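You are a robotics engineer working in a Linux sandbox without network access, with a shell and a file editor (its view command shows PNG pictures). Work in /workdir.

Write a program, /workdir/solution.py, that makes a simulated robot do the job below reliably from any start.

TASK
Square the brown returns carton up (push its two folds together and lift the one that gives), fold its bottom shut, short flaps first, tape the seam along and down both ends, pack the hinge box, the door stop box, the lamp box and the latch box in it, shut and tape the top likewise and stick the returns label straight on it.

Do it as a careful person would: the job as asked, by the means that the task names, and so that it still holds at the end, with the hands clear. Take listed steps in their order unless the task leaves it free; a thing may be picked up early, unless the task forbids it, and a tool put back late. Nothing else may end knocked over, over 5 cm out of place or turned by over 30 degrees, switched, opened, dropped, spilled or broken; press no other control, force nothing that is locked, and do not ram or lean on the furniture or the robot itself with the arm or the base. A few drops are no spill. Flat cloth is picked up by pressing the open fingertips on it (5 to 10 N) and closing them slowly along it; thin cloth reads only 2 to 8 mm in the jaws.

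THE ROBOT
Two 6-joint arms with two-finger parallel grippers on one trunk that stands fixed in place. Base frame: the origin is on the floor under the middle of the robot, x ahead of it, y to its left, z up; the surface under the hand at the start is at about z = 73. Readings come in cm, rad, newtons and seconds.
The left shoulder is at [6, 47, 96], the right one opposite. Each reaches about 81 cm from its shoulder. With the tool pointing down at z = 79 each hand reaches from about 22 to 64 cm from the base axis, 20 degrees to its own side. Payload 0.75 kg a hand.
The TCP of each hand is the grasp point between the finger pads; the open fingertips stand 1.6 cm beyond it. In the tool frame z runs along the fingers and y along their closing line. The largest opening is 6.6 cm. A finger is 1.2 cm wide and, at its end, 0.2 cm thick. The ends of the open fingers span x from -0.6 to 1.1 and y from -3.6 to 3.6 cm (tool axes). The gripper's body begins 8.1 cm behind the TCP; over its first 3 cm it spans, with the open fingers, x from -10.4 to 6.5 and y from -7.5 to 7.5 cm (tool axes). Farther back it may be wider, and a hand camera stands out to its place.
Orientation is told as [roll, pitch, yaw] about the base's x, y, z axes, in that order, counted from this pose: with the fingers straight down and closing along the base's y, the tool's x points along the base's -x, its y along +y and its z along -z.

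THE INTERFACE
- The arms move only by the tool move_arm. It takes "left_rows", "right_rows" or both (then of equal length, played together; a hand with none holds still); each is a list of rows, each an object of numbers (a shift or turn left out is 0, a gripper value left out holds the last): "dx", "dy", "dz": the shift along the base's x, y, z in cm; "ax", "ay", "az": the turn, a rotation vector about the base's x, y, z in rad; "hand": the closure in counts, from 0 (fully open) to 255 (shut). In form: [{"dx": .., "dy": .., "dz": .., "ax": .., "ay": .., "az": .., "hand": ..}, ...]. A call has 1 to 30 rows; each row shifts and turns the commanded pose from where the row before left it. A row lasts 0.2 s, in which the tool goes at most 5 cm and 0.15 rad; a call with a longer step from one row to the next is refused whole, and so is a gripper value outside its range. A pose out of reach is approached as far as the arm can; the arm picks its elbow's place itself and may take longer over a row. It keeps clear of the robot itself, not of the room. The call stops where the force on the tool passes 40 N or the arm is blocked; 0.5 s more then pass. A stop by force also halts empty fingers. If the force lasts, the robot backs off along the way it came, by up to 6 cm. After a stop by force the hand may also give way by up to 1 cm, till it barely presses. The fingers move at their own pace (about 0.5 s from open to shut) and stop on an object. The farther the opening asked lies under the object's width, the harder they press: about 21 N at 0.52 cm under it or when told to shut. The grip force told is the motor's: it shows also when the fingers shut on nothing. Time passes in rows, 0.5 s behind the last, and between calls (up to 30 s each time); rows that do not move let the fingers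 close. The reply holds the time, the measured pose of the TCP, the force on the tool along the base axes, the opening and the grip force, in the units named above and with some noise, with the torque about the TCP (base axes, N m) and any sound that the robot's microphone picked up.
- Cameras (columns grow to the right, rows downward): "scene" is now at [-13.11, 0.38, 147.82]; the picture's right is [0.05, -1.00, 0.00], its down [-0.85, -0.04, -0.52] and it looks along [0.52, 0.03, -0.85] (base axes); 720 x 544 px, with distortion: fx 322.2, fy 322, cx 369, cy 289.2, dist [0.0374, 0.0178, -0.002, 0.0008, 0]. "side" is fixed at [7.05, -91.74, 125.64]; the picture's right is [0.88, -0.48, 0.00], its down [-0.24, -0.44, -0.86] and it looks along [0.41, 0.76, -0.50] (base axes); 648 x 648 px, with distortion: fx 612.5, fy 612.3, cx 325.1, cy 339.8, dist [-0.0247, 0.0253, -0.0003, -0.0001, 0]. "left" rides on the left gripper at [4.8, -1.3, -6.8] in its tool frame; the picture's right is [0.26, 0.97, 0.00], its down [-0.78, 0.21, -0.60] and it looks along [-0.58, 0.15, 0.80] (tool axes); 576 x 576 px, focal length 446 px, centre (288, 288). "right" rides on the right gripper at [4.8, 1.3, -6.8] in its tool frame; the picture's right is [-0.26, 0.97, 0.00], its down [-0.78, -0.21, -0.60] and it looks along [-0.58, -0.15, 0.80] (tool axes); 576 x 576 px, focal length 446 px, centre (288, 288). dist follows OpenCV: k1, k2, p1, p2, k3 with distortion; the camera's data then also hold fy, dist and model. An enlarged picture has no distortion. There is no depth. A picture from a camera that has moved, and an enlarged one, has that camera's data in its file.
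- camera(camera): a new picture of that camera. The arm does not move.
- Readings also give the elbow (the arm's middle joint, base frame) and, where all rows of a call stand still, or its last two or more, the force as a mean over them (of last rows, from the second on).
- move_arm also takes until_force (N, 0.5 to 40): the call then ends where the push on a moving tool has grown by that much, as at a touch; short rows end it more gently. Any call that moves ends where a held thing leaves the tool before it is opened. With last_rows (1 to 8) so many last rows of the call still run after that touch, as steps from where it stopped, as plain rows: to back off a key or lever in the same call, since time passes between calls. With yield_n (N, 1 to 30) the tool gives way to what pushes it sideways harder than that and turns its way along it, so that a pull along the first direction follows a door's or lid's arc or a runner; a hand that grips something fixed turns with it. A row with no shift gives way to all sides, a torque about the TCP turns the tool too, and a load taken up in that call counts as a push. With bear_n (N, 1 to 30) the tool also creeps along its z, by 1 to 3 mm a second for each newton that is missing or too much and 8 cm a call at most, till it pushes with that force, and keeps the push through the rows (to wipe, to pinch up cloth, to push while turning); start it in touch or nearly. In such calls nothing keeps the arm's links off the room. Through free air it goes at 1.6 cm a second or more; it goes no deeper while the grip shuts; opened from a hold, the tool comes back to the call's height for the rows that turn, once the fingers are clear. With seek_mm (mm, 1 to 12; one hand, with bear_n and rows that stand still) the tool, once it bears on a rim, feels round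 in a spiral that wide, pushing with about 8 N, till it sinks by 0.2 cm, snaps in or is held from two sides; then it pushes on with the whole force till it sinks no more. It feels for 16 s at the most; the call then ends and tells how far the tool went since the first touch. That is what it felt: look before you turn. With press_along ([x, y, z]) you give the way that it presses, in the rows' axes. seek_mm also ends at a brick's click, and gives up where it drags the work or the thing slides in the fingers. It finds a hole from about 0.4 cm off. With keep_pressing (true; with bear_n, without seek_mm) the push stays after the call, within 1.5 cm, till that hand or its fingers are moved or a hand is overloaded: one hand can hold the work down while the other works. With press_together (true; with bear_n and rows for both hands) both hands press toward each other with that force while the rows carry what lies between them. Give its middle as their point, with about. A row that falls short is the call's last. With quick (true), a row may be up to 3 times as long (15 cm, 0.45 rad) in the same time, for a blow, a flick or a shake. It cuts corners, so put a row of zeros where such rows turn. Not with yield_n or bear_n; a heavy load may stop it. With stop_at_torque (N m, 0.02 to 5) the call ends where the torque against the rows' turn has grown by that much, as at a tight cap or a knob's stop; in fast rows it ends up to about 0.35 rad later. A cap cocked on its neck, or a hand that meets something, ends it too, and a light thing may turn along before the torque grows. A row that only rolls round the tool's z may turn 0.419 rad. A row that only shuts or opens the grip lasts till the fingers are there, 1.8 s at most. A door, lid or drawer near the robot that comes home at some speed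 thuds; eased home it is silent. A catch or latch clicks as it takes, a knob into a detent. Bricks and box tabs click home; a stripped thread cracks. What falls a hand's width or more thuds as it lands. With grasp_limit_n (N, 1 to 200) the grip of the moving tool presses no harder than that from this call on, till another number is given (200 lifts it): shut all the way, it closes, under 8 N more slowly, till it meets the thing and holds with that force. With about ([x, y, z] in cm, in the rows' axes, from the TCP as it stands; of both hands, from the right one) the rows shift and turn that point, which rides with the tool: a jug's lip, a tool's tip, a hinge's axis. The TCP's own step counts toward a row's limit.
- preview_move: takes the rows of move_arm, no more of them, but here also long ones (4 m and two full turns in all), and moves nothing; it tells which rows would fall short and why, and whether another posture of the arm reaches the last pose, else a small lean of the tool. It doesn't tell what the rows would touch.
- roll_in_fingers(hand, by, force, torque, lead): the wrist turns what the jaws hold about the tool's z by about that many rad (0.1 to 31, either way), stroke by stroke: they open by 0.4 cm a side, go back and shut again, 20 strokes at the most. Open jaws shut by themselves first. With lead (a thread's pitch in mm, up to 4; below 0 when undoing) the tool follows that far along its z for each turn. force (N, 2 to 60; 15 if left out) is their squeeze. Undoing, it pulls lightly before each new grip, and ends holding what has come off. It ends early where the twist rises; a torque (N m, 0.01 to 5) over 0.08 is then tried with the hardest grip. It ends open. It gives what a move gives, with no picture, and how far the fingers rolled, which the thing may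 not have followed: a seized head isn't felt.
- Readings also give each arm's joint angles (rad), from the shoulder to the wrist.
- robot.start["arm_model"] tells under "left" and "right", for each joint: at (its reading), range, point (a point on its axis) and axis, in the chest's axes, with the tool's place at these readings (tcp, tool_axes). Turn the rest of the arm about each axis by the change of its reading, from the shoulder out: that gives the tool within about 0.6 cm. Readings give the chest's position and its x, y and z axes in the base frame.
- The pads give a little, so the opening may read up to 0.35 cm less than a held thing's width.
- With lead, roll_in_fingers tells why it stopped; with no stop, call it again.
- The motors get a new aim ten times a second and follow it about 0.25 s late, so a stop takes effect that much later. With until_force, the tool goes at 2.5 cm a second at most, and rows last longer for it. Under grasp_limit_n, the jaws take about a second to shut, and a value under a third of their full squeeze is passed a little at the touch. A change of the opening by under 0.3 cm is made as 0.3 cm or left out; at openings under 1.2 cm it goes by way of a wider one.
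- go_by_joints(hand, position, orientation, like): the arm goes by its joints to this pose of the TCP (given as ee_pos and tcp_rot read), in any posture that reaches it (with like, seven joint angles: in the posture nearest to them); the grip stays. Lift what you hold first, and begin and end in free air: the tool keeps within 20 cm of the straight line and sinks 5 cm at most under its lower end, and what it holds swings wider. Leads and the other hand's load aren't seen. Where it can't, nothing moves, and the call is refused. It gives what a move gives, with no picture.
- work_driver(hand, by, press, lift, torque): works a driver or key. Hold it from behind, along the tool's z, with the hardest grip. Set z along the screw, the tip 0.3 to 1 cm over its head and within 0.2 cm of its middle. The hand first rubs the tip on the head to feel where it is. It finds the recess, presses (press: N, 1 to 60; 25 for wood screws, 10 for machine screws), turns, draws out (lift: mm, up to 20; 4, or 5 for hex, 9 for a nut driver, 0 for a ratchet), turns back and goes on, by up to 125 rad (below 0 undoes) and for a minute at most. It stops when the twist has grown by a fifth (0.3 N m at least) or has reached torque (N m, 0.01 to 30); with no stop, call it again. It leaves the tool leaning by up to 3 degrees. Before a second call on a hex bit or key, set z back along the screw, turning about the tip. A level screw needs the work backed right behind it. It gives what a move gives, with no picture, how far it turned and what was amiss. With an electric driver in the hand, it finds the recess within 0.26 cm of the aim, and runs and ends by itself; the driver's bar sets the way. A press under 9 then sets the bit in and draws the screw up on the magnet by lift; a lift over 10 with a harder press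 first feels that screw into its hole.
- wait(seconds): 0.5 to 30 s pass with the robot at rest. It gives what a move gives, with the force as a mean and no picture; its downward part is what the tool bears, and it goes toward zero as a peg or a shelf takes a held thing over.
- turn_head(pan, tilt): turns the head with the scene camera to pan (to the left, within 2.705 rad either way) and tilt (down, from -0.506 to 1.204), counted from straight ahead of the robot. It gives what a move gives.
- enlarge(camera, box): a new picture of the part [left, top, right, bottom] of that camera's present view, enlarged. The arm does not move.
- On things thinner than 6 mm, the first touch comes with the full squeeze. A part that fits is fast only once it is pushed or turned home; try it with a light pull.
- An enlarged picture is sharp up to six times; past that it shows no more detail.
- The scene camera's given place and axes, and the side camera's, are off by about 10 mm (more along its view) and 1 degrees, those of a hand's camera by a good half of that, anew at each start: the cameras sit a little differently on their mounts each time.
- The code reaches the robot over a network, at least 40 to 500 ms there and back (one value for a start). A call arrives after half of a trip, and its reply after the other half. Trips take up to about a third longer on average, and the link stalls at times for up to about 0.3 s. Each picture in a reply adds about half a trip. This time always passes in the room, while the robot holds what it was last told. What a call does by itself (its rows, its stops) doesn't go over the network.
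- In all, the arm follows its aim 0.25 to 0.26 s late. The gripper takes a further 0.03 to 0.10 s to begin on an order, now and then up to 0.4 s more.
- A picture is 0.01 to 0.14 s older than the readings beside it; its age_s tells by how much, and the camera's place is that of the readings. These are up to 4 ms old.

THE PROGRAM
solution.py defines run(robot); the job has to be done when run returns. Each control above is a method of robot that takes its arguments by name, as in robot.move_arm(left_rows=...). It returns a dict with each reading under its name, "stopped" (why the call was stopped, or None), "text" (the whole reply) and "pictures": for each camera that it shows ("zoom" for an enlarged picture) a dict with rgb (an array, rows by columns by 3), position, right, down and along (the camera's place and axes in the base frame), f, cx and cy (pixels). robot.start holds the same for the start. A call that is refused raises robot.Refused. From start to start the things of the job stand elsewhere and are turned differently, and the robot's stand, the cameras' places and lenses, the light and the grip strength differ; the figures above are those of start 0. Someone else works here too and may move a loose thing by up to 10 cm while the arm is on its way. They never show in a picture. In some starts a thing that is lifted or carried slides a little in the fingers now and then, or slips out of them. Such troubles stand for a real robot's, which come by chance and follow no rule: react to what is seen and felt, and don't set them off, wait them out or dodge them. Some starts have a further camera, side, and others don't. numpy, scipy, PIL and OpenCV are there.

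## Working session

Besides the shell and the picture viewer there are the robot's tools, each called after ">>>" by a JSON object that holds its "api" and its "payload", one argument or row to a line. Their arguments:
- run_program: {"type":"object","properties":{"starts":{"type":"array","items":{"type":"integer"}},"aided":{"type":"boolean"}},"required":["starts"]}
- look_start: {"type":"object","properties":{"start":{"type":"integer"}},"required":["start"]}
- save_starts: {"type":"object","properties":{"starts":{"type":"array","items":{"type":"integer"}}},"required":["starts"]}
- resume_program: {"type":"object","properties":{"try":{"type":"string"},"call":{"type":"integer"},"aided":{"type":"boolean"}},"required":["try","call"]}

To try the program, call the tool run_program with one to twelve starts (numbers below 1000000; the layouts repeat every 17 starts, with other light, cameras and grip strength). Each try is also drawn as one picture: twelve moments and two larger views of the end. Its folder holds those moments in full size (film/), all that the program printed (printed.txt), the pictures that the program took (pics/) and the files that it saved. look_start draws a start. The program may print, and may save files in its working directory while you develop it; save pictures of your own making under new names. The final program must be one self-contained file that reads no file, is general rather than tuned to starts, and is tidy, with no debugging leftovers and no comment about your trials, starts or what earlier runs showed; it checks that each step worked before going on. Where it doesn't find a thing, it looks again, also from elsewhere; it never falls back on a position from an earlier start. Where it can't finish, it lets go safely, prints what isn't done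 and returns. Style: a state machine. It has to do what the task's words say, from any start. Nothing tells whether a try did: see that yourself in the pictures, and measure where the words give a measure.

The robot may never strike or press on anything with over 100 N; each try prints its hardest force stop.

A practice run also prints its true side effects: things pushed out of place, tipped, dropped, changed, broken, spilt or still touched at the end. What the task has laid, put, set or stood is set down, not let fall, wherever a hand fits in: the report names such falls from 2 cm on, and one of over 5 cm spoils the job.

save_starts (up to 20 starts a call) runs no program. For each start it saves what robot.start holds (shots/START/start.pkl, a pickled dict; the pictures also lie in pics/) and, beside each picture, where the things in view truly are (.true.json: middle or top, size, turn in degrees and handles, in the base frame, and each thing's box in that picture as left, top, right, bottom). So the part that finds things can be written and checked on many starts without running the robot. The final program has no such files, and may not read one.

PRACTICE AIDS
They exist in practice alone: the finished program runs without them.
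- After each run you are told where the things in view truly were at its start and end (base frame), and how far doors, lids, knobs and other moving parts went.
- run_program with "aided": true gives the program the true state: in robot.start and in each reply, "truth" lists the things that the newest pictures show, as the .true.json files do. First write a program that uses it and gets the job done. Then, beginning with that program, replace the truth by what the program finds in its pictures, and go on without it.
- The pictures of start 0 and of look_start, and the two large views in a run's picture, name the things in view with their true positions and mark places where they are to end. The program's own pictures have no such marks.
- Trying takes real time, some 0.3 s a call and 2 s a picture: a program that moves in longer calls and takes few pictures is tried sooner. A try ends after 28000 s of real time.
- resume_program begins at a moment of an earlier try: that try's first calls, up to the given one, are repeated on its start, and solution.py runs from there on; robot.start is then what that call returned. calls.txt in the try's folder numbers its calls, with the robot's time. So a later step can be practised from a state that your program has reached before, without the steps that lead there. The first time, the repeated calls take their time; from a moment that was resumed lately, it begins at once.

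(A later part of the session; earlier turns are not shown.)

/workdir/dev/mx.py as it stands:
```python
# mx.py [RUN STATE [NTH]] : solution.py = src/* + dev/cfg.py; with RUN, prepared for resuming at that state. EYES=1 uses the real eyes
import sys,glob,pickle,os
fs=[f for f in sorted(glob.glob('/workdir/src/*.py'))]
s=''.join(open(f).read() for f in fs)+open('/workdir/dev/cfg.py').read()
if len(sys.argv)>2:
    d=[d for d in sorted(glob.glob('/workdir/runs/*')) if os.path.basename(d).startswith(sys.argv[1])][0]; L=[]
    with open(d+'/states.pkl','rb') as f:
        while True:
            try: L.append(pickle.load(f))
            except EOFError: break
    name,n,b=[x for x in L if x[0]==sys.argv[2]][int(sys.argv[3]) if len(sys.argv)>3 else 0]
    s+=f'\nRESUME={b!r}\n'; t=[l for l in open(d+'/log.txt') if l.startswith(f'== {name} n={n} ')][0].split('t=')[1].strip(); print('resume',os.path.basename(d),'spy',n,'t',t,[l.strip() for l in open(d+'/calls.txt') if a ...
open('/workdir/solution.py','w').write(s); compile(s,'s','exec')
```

View /workdir/v/e1.png

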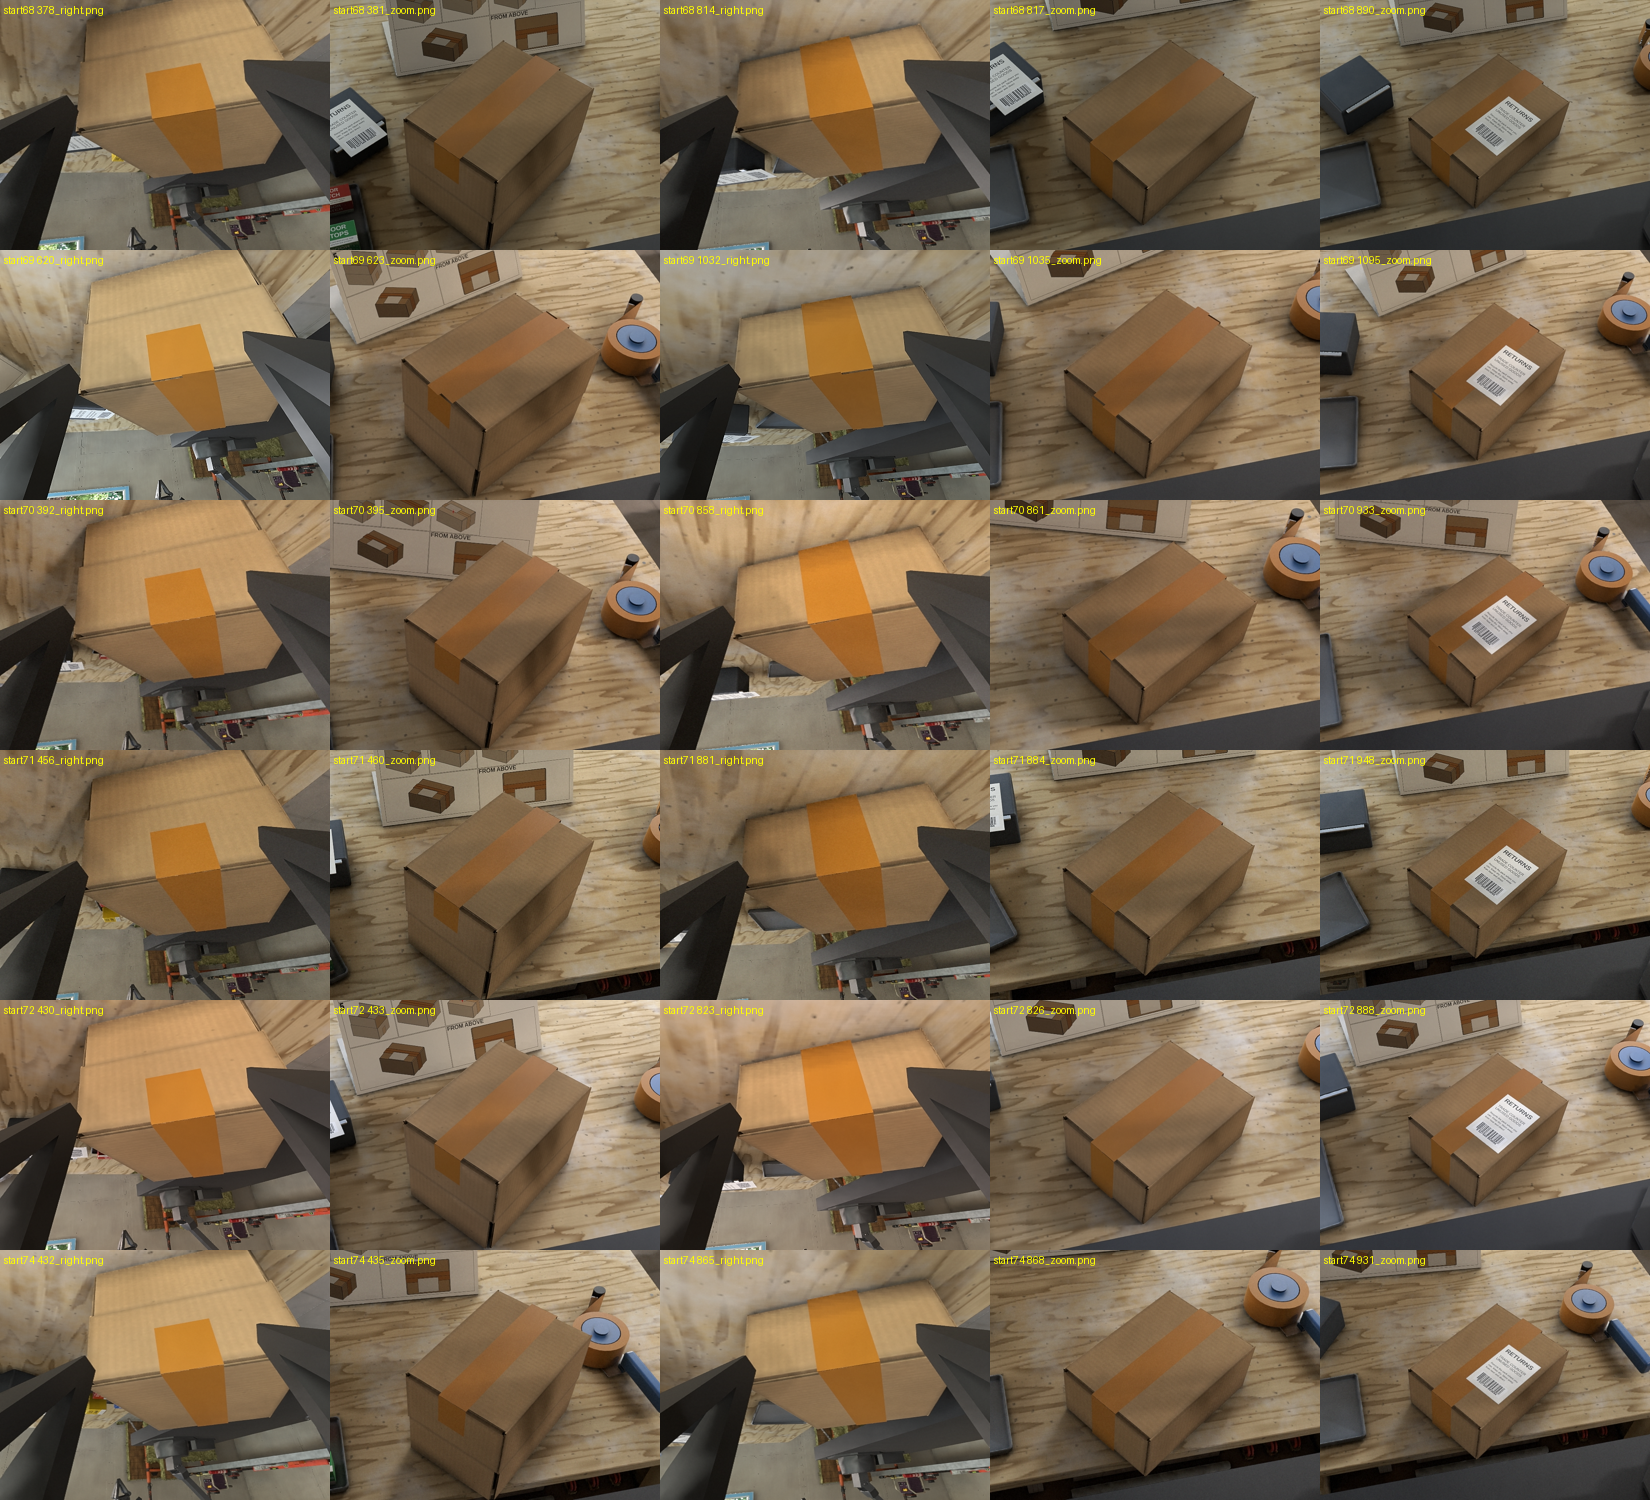

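View /workdir/v/e2.png

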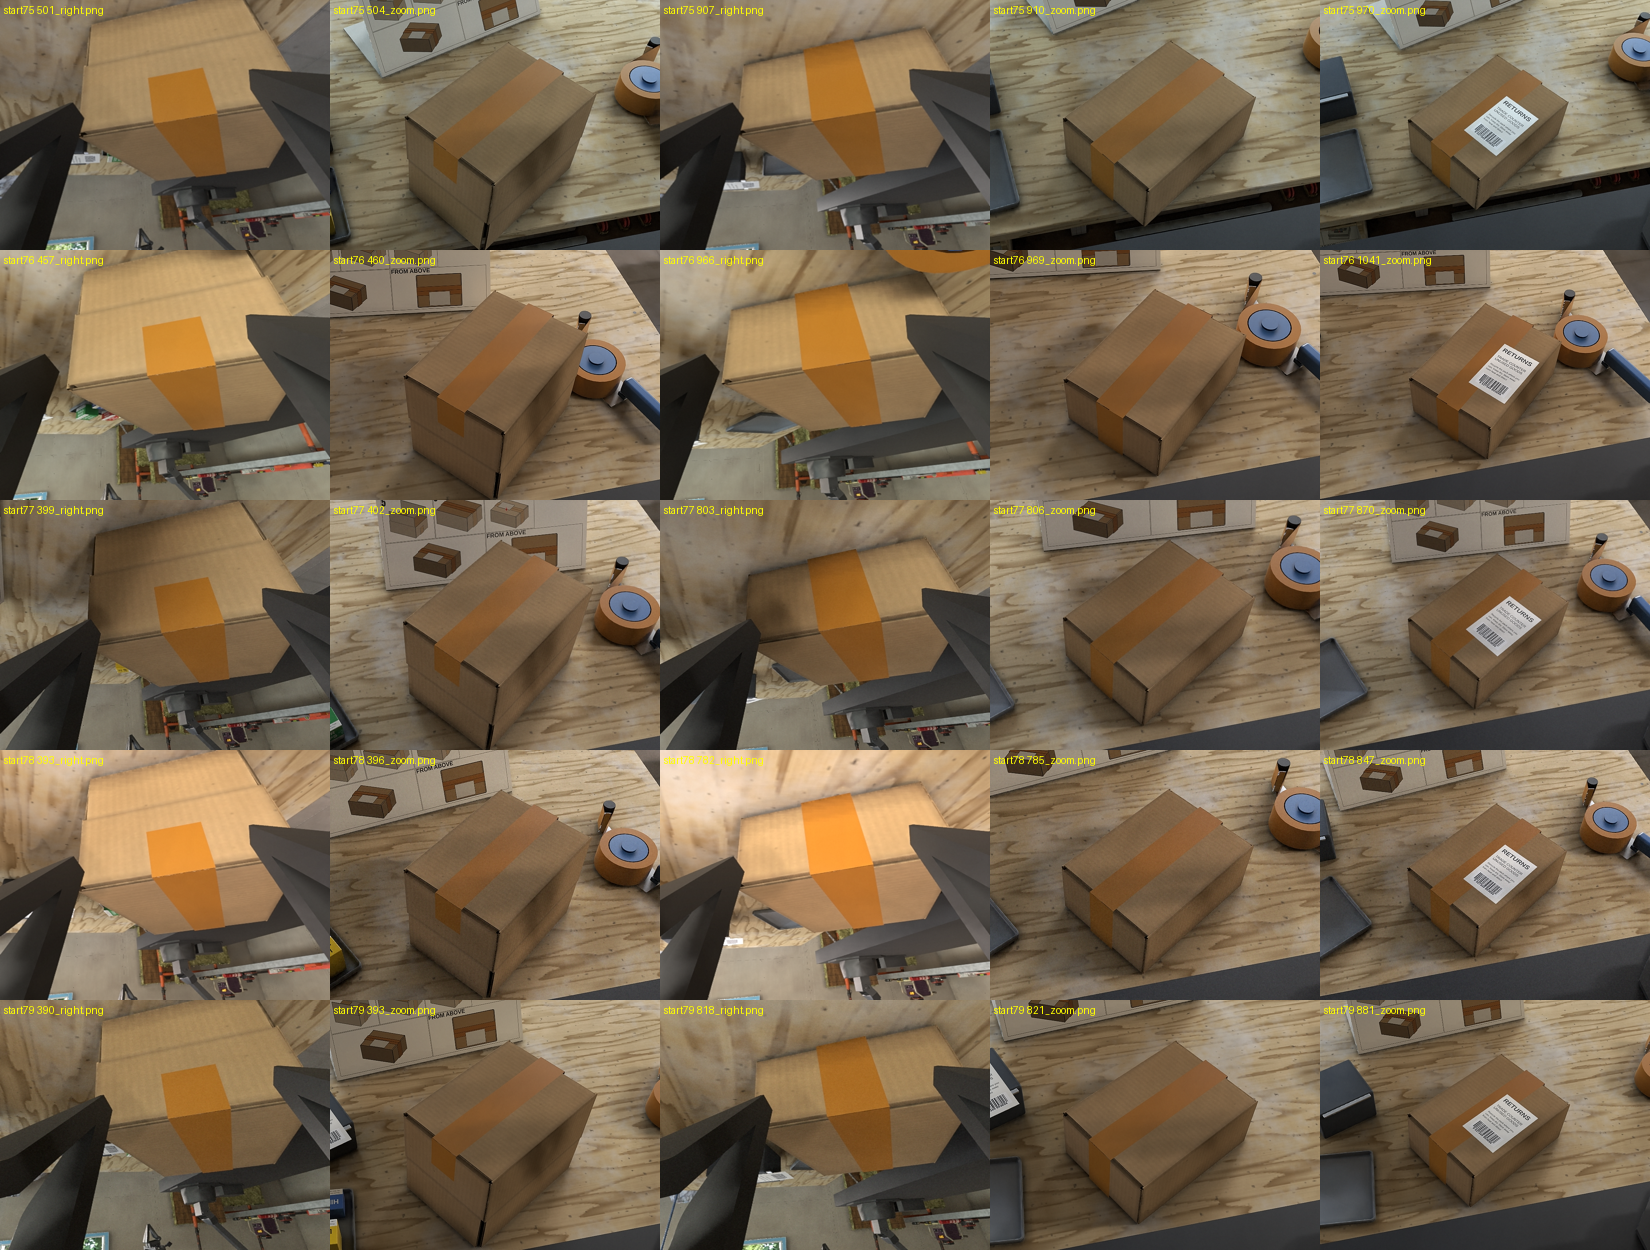

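```bash
cd /workdir && cp solution.py solution_120.py && sed -n 1,62p src/z_dev.py | cut -c1-260; sed -n '/    def move(self/,/    def rise/p' src/b_arms.py
```

```text
# ================================================================ dev only
import pickle, builtins, traceback, warnings, os, time
warnings.filterwarnings('ignore')
np.set_printoptions(precision=1,suppress=True,linewidth=220)
_log=open('log.txt','w')
def print(*a,**k):
    _log.write(' '.join(map(str,a))+'\n'); _log.flush()
class Spy:
    "counts calls, keeps the newest truth, stores pictures' truth"
    def __init__(s,robot):
        s.robot=robot; s.Refused=robot.Refused; s.start=robot.start; s.T={}; s.last={}; s.n=0; s.t=robot.start.get('t',0); s.note(robot.start); s.state=''; s.reply=robot.start
    def note(s,r):
        s.t=r.get('t',s.t)
        if 'left_ee_pos' in r: s.reply=r
        if r.get('truth') is not None and r.get('pictures'):
            s.last={t['name'].replace('brown returns carton','C'):t for t in r['truth']}; s.T.update(s.last)
    def __getattr__(s,name):
        if name.startswith('__'): raise AttributeError(name)
        def f(**k):
            try: r=getattr(s.robot,name)(**k)
            except s.Refused as e: print('   ! refused',name,str(e)[:150]); raise
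            s.n+=1; s.note(r)
            if name in('camera','enlarge'):
                with open('shots.pkl','ab') as o: pickle.dump(dict(n=s.n,state=s.state,call=name,args=k,truth=r.get('truth'),reply={a:b for a,b in s.reply.items() if a.startswith(('left_','right_'))}),o)
                return r
            ex=[l for l in r['text'].split('\n') if l and not l.startswith(('t:','left_','right_','chest','head ','head:','left joints','right joints','stops so far','hardest press'))]
            if ex: print(f'   ! {s.n} {s.t}',str(ex)[:200])
            if FILM and s.state in FILM and name=='move_arm':
                j=s.job; j.arms.reply=r; snap(s,j.carton.lid.p,FILM[s.state],CAM); c,up=true_carton(s.last,j.carton); a=j.arms; print(' ~',s.n,cs_(c).split('|')[0].replace('roll ','r'),'L',c.lid.local(a.pose(LEFT).at((0,-a.opening(LEFT)/2,1.6))),'R',c.lid.loca
            if TRACE and s.state in TRACE and name!='wait':
                a=s.job.arms; a.reply=r
                for h in HANDS:
                    if (BOTH or h+'_rows' in k) and name=='move_arm': st(a,h)
            return r
        return f
BOTH=False; RENAME={}; FILM={}; CAM='side'; TRACE=(); STOP=None; RESUME=None; HOOK={}
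def st(a,h,tag=''):
    print(f'  {tag} n={a.robot.n} t={a.robot.t} {h[0]} p{a.pose(h).p} err{a.error(h)} P{a.goal[h].force} F{a.force(h)} w{a.opening(h)}')
def _proj(c,P):
    P=np.asarray(P,float)-c['position']; return np.array([c['f']*(P@c['right'])/(P@c['along'])+c['cx'],c['f']*(P@c['down'])/(P@c['along'])+c['cy']])
def snap(robot,P,rad=20,cam='side'):
    if not hasattr(Spy,'cams'): Spy.cams={}
    if cam not in Spy.cams:
        try: Spy.cams[cam]=robot.camera(camera=cam)['pictures'][cam]
        except robot.Refused: Spy.cams[cam]=None
    if Spy.cams[cam] is None: return snap(robot,P,rad,'scene')
    c=Spy.cams[cam]; uv=_proj(c,P); s=c['f']*rad/np.linalg.norm(np.array(P)-c['position']); H,W=c['rgb'].shape[:2]
    return robot.enlarge(camera=cam,box=[int(max(0,uv[0]-1.32*s)),int(max(0,uv[1]-s)),int(min(W,uv[0]+1.32*s)),int(min(H,uv[1]+s))])
def cs_(c): return f'({c.x:.1f},{c.y:.1f}) yaw {c.yaw:.0f} roll {c.roll:.0f} th {c.corner:.1f} N{c.near:.0f} F{c.far:.0f} L{c.left:.0f} R{c.right:.0f} | '+' '.join(f'{x:.0f}' for x in c[9:])
def true_carton(T,guess):
    "the model fitted to the true parts; gives the carton and its height above resting"
    best=None; W=('front','back','left','right')
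    for flip,spun in itertools.product((0,1),(0,1)):
        w=list(W)
        if flip: w[:2]=w[1::-1]
        if spun: w=[w[1],w[0],w[3],w[2]]
        ends=('top','bottom') if flip else('bottom','top')
        names=['C' if x=='front' else f'C {x} wall' for x in w]+[f'C {x} {e} flap' for e in ends for x in w]
        v=np.array(guess,float)
        for k,f in(('C left wall',0),('C right wall',0),('C back wall',1)):
    def move(self, left=None, right=None, step=2.0, twist=0.09, grip=None, rest=0, **options):
        """Moves the hands in step along straight ways through poses or pushes; tells why it ended early."""
        ways = {h: [w] if isinstance(w, tuple) else list(w) for h, w in zip(HANDS, (left, right)) if w is not None}
        count = max(map(len, ways.values()))
        last, fine = {h: self.goal[h] for h in ways}, {h: [] for h in ways}
        for i in range(count):
            goals = {h: w[min(i, len(w) - 1)] for h, w in ways.items()}
            goals = {h: g if isinstance(g, Push) else Push(g) for h, g in goals.items()}
            n = max(max(steps_needed(last[h].pose, g.pose, step, twist), int(norm(g.force - last[h].force) / 4))
                    for h, g in goals.items())
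            for h, g in goals.items():
                for share in np.arange(1, n + 1) / n:
                    pose = last[h].pose.toward(g.pose, share)
                    point = None if g.point is None else pose.at(g.pose.local(g.point))
                    fine[h].append(Push(pose, last[h].force + share * (g.force - last[h].force), point))
            last = goals
        planned = {h: self.commands(h, fine[h] + fine[h][-1:] * rest) for h in ways}
        for h in ways:
            self.goal[h], self.drift[h] = last[h], planned[h][1]
        return self.send({h: planned[h][0] for h in ways}, grip or {}, options)

    def send(self, aims, grip, options):
        rows = {h: [] for h in aims}
        for i in range(len(next(iter(aims.values())))):
            n = max(steps_needed(self.aim[h], aims[h][i], 4.5, 0.14) for h in aims)
            for h in aims:
                old, self.aim[h] = self.aim[h], aims[h][i]
                values = np.r_[self.aim[h].p - old.p, log(self.aim[h].R @ old.R.T)] / n
                rows[h] += [row(values, grip.get(h))] * n
        for i in range(0, len(rows[h]), 30):
            stop = self.call("move_arm", **{h + "_rows": r[i:i + 30] for h, r in rows.items()}, **options)
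            if stop or "bear_n" in options:
                for h in aims:
                    self.take_stock(h)
            if stop:
                return stop
        return None

    def glide(self, left=None, right=None, **options):
        """Like move, for ways on which nothing should stop the hands."""
        stop = self.move(left, right, **options)
        if stop:
            raise Trouble(f"a move ended early: {stop}")

    def error(self, hand):
        """How far the TCP, or the point that pushes, still has to go."""
        pose, _, point = self.goal[hand]
        local = np.zeros(3) if point is None else pose.local(point)
        return pose.at(local) - self.pose(hand).at(local)

    def steer(self, hand, across):
        """Makes up, from the next move on, for what the hand is off in one direction."""
        self.bias[hand] = self.bias[hand] + 0.7 * np.clip(self.error(hand) @ across, -0.8, 0.8) * across

    def settle(self, *hands, tolerance=0.25, tries=2, limit=2.0, free=None):
        """Corrects what is left between the hands and their goals, except along the free direction."""
        for _ in range(tries):
            off = {h: self.error(h) if free is None else self.error(h) - free * (self.error(h) @ free) for h in hands}
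            off = {h: e for h, e in off.items() if norm(e) > tolerance}
            if not off:
                break
            for h, e in off.items():
                bias = self.bias[h] + e
                self.bias[h] = bias * min(1, limit / norm(bias))
            self.glide(**{h: self.goal[h] for h in off})

    def reach(self, left=None, right=None, tolerance=0.25, **options):
        self.glide(left, right, **options)
        self.settle(*(h for h, way in zip(HANDS, (left, right)) if way is not None), tolerance=tolerance)

    def press(self, hand, pose, force, point=None, within=2.0):
        """Pushes on from a pose till the hand bears with the force; gives the pose at which it does."""
        way, gone = unit(force), 0.0
        for _ in range(8):
            shift = gone * way
            self.glide(**{hand: Push(pose.shifted(shift), force, None if point is None else point + shift)}, step=0.5)
            ahead = -self.error(hand) @ way
            gone += ahead
            if abs(ahead) < 0.12:
                return pose.shifted(gone * way)
            if gone > within:
                break
        raise Trouble(f"the {hand} hand finds nothing to press on")

    def track(self, hand, pushes, tolerance=0.5, tries=2, limit=2.5):
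        """Goes through pushes one by one, and pushes harder or less where the hand stays off them."""
        for push in pushes:
            self.glide(**{hand: push}, step=1.5)
            self.settle(hand, tolerance=tolerance, tries=tries, limit=limit)

    def rise(self, hand, by):
```

```bash
cd /workdir && cat > dev/cfg.py <<'EOF'
STOP=lambda n,j: n in('push_out','stand_up'); LOOPS=14; RECOVER=True; TROUBLES=1
TRACE=('open_up',); BOTH=True; FILM={'open_up':26}; CAM='scene'
EOF
python3 dev/mx.py
```

```text
(no output)
```

>>> {"api": "run_program", "payload": {
  "starts": [73,69],
  "aided": true
}}

```text
start 73: the program crashed; ended at 259 s after 235 calls; force stops 0; side effects: none; picture: runs/121_start73/film.png
truly, at the start (base frame, cm): brown returns carton middle [46.9, -21.0, 73.2], turned -90.0 degrees; hinge box middle [36.1, 9.9, 74.9], turned 12.0 degrees; brown returns carton inside top [42.4, -21.0, 81.8], turned -90.0 degrees; door stop box middle [46.1, 12.0, 75.4], turned 12.0 degrees; lamp box middle [34.5, 17.5, 76.3], turned 12.0 degrees; latch box middle [44.5, 19.8, 75.1], turned 12.0 degrees; returns label middle [59.0, 9.5, 80.5], turned -65.0 degrees; brown returns carton left bottom flap middle [37.9, -17.6, 73.9], turned to 0.0 degrees (shut 90.0, open 0.0); brown returns carton front bottom flap middle [37.5, -21.1, 73.2], turned to 0.0 degrees (shut 90.0, open 0.0); brown returns carton back bottom flap middle [37.6, -38.1, 74.2], turned to 0.0 degrees (shut 90.0, open 0.0); spares tray middle [40.4, 14.9, 73.6], turned 12.0 degrees; brown returns carton left wall middle [46.9, -17.5, 73.9], turned to 2.0 degrees (shut 90.0, open 0.0); brown returns carton right bottom flap middle [38.0, -41.6, 73.5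], turned to -0.0 degrees (shut 90.0, open 0.0); brown returns carton back wall middle [47.0, -38.0, 74.2], turned to 178.0 degrees (shut 90.0, open 0.0); brown returns carton right wall middle [47.0, -41.5, 73.5], turned to 2.0 degrees (shut 90.0, open 0.0); brown returns carton left top flap middle [55.9, -17.5, 73.9], turned to 0.0 degrees (shut 90.0, open 0.0)
truly, at the end (base frame, cm): brown returns carton middle [45.7, -16.7, 73.2], turned -91.0 degrees; hinge box middle [36.1, 9.9, 74.9], turned 12.0 degrees; brown returns carton inside top [41.2, -16.6, 81.8], turned -91.0 degrees; door stop box middle [46.1, 12.0, 75.4], turned 12.0 degrees; lamp box middle [34.5, 17.5, 76.3], turned 12.0 degrees; latch box middle [44.5, 19.8, 75.1], turned 12.0 degrees; returns label middle [59.0, 9.5, 80.5], turned -65.0 degrees; brown returns carton right bottom flap middle [36.4, -36.7, 75.6], turned to -0.1 degrees (shut 90.0, open 0.0); brown returns carton back bottom flap middle [36.1, -32.8, 78.4], turned to 0.1 degrees (shut 90.0, open 0.0); blue tape gun middle [48.0, -57.4, 75.9], turned 1.0 degrees; brown returns carton right wall middle [45.4, -36.9, 75.6], turned to 16.5 degrees (shut 90.0, open 0.0); brown returns carton back wall middle [45.4, -32.9, 78.4], turned to 163.5 degrees (shut 90.0, open 0.0); brown returns carton right top flap middle [54.4, -37.0, 75.6], turned to -0.1 degrees (shut 90.0, open 0.0); brown returns carton back top flap middle [54.8, -33.1, 78.4], turned to 0.1 degrees (shut 90.0, open 0.0)
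truly, parts that move: brown returns carton left bottom flap turns from 90 (shut) to 0 (open) degrees: 0 at the start, 0 to 0 on the way, 0 at the end; brown returns carton front bottom flap turns from 90 (shut) to 0 (open) degrees: 0 at the start, 0 to 0 on the way, 0 at the end; brown returns carton back bottom flap turns from 90 (shut) to 0 (open) degrees: 0 at the start, 0 to 0.1 on the way, 0.1 at the end; brown returns carton left wall turns from 90 (shut) to 0 (open) degrees: 2 at the start, 2 to 73.9 on the way, 16.5 at the end; brown returns carton right bottom flap turns from 90 (shut) to 0 (open) degrees: -0 at the start, -0.1 to -0 on the way, -0.1 at the end; brown returns carton back wall turns from 90 (shut) to 0 (open) degrees: 178 at the start, 106.1 to 178 on the way, 163.5 at the end; brown returns carton right wall turns from 90 (shut) to 0 (open) degrees: 2 at the start, 2 to 73.9 on the way, 16.5 at the end; brown returns carton left top flap turns from 90 (shut) to 0 (open) degrees: 0 at the start, 0 to 0 on the way, 0 at the end
Traceback (most recent call last):
  File "solution.py", line 3052, in run
    raise RuntimeError('development build')
RuntimeError: development build

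start 69: the program crashed; ended at 226 s after 212 calls; force stops 0; side effects: none; picture: runs/121_start69/film.png
truly, at the start (base frame, cm): brown returns carton middle [37.9, -13.5, 73.2], turned -93.0 degrees; hinge box middle [38.2, 7.6, 74.9], turned 83.0 degrees; brown returns carton inside top [33.5, -13.2, 81.8], turned -93.0 degrees; door stop box middle [39.4, 17.7, 75.4], turned 83.0 degrees; lamp box middle [30.4, 8.5, 76.3], turned 83.0 degrees; latch box middle [31.4, 18.7, 75.1], turned 83.0 degrees; returns label middle [50.9, 8.3, 80.5], turned -104.0 degrees; spares tray middle [34.8, 13.2, 73.6], turned 83.0 degrees; brown returns carton left wall middle [38.1, -10.0, 73.9], turned to 2.0 degrees (shut 90.0, open 0.0); label feeder middle [53.4, 7.6, 76.7], turned -104.0 degrees; brown returns carton left top flap middle [47.1, -10.4, 73.9], turned to 0.0 degrees (shut 90.0, open 0.0); brown returns carton front top flap middle [47.3, -14.0, 73.2], turned to 0.0 degrees (shut 90.0, open 0.0); brown returns carton left bottom flap middle [29.1, -9.5, 73.9], turned to 0.0 degrees (shut 90.0, open 0.0); brown returns carton front bottom flap middle [28.6, -13.0, 73.2], turned to 0.0 degrees (shut 90.0, open 0.0); brown returns carton back wall middle [37.0, -30.4, 74.2], turned to 178.0 degrees (shut 90.0, open 0.0); brown returns carton back top flap middle [46.4, -30.9, 74.2], turned to 0.0 degrees (shut 90.0, open 0.0)
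truly, at the end (base frame, cm): brown returns carton middle [37.9, -19.0, 73.2], turned -92.0 degrees; hinge box middle [38.2, 7.6, 74.9], turned 83.0 degrees; brown returns carton inside top [33.4, -18.9, 81.8], turned -92.0 degrees; door stop box middle [39.4, 17.7, 75.4], turned 83.0 degrees; lamp box middle [30.4, 8.5, 76.3], turned 83.0 degrees; latch box middle [31.4, 18.7, 75.1], turned 83.0 degrees; returns label middle [50.9, 8.3, 80.5], turned -104.0 degrees; brown returns carton right bottom flap middle [28.3, -39.2, 73.5], turned to -0.0 degrees (shut 90.0, open 0.0); blue tape gun middle [44.2, -57.8, 75.9], turned 3.0 degrees; brown returns carton back bottom flap middle [28.0, -35.7, 74.1], turned to 0.1 degrees (shut 90.0, open 0.0); brown returns carton right wall middle [37.3, -39.5, 73.5], turned to 2.0 degrees (shut 90.0, open 0.0); brown returns carton back wall middle [37.4, -36.0, 74.2], turned to 178.0 degrees (shut 90.0, open 0.0); brown returns carton right top flap middle [46.3, -39.7, 73.5], turned to 0.1 degrees (shut 90.0, open 0.0); brown returns carton back top flap middle [46.8, -36.2, 74.1], turned to 0.1 degrees (shut 90.0, open 0.0)
truly, parts that move: brown returns carton left wall turns from 90 (shut) to 0 (open) degrees: 2 at the start, 2 to 2 on the way, 2 at the end; brown returns carton left top flap turns from 90 (shut) to 0 (open) degrees: 0 at the start, 0 to 0.1 on the way, 0.1 at the end; brown returns carton front top flap turns from 90 (shut) to 0 (open) degrees: 0 at the start, 0 to 0.1 on the way, 0.1 at the end; brown returns carton left bottom flap turns from 90 (shut) to 0 (open) degrees: 0 at the start, 0 to 0.1 on the way, 0.1 at the end; brown returns carton front bottom flap turns from 90 (shut) to 0 (open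) degrees: 0 at the start, 0 to 0 on the way, 0 at the end; brown returns carton back wall turns from 90 (shut) to 0 (open) degrees: 178 at the start, 178 to 178 on the way, 178 at the end; brown returns carton back top flap turns from 90 (shut) to 0 (open) degrees: 0 at the start, 0 to 0.1 on the way, 0.1 at the end; brown returns carton back bottom flap turns from 90 (shut) to 0 (open) degrees: 0 at the start, 0 to 0.1 on the way, 0.1 at the end
Traceback (most recent call last):
  File "solution.py", line 3052, in run
    raise RuntimeError('development build')
RuntimeError: development build
```

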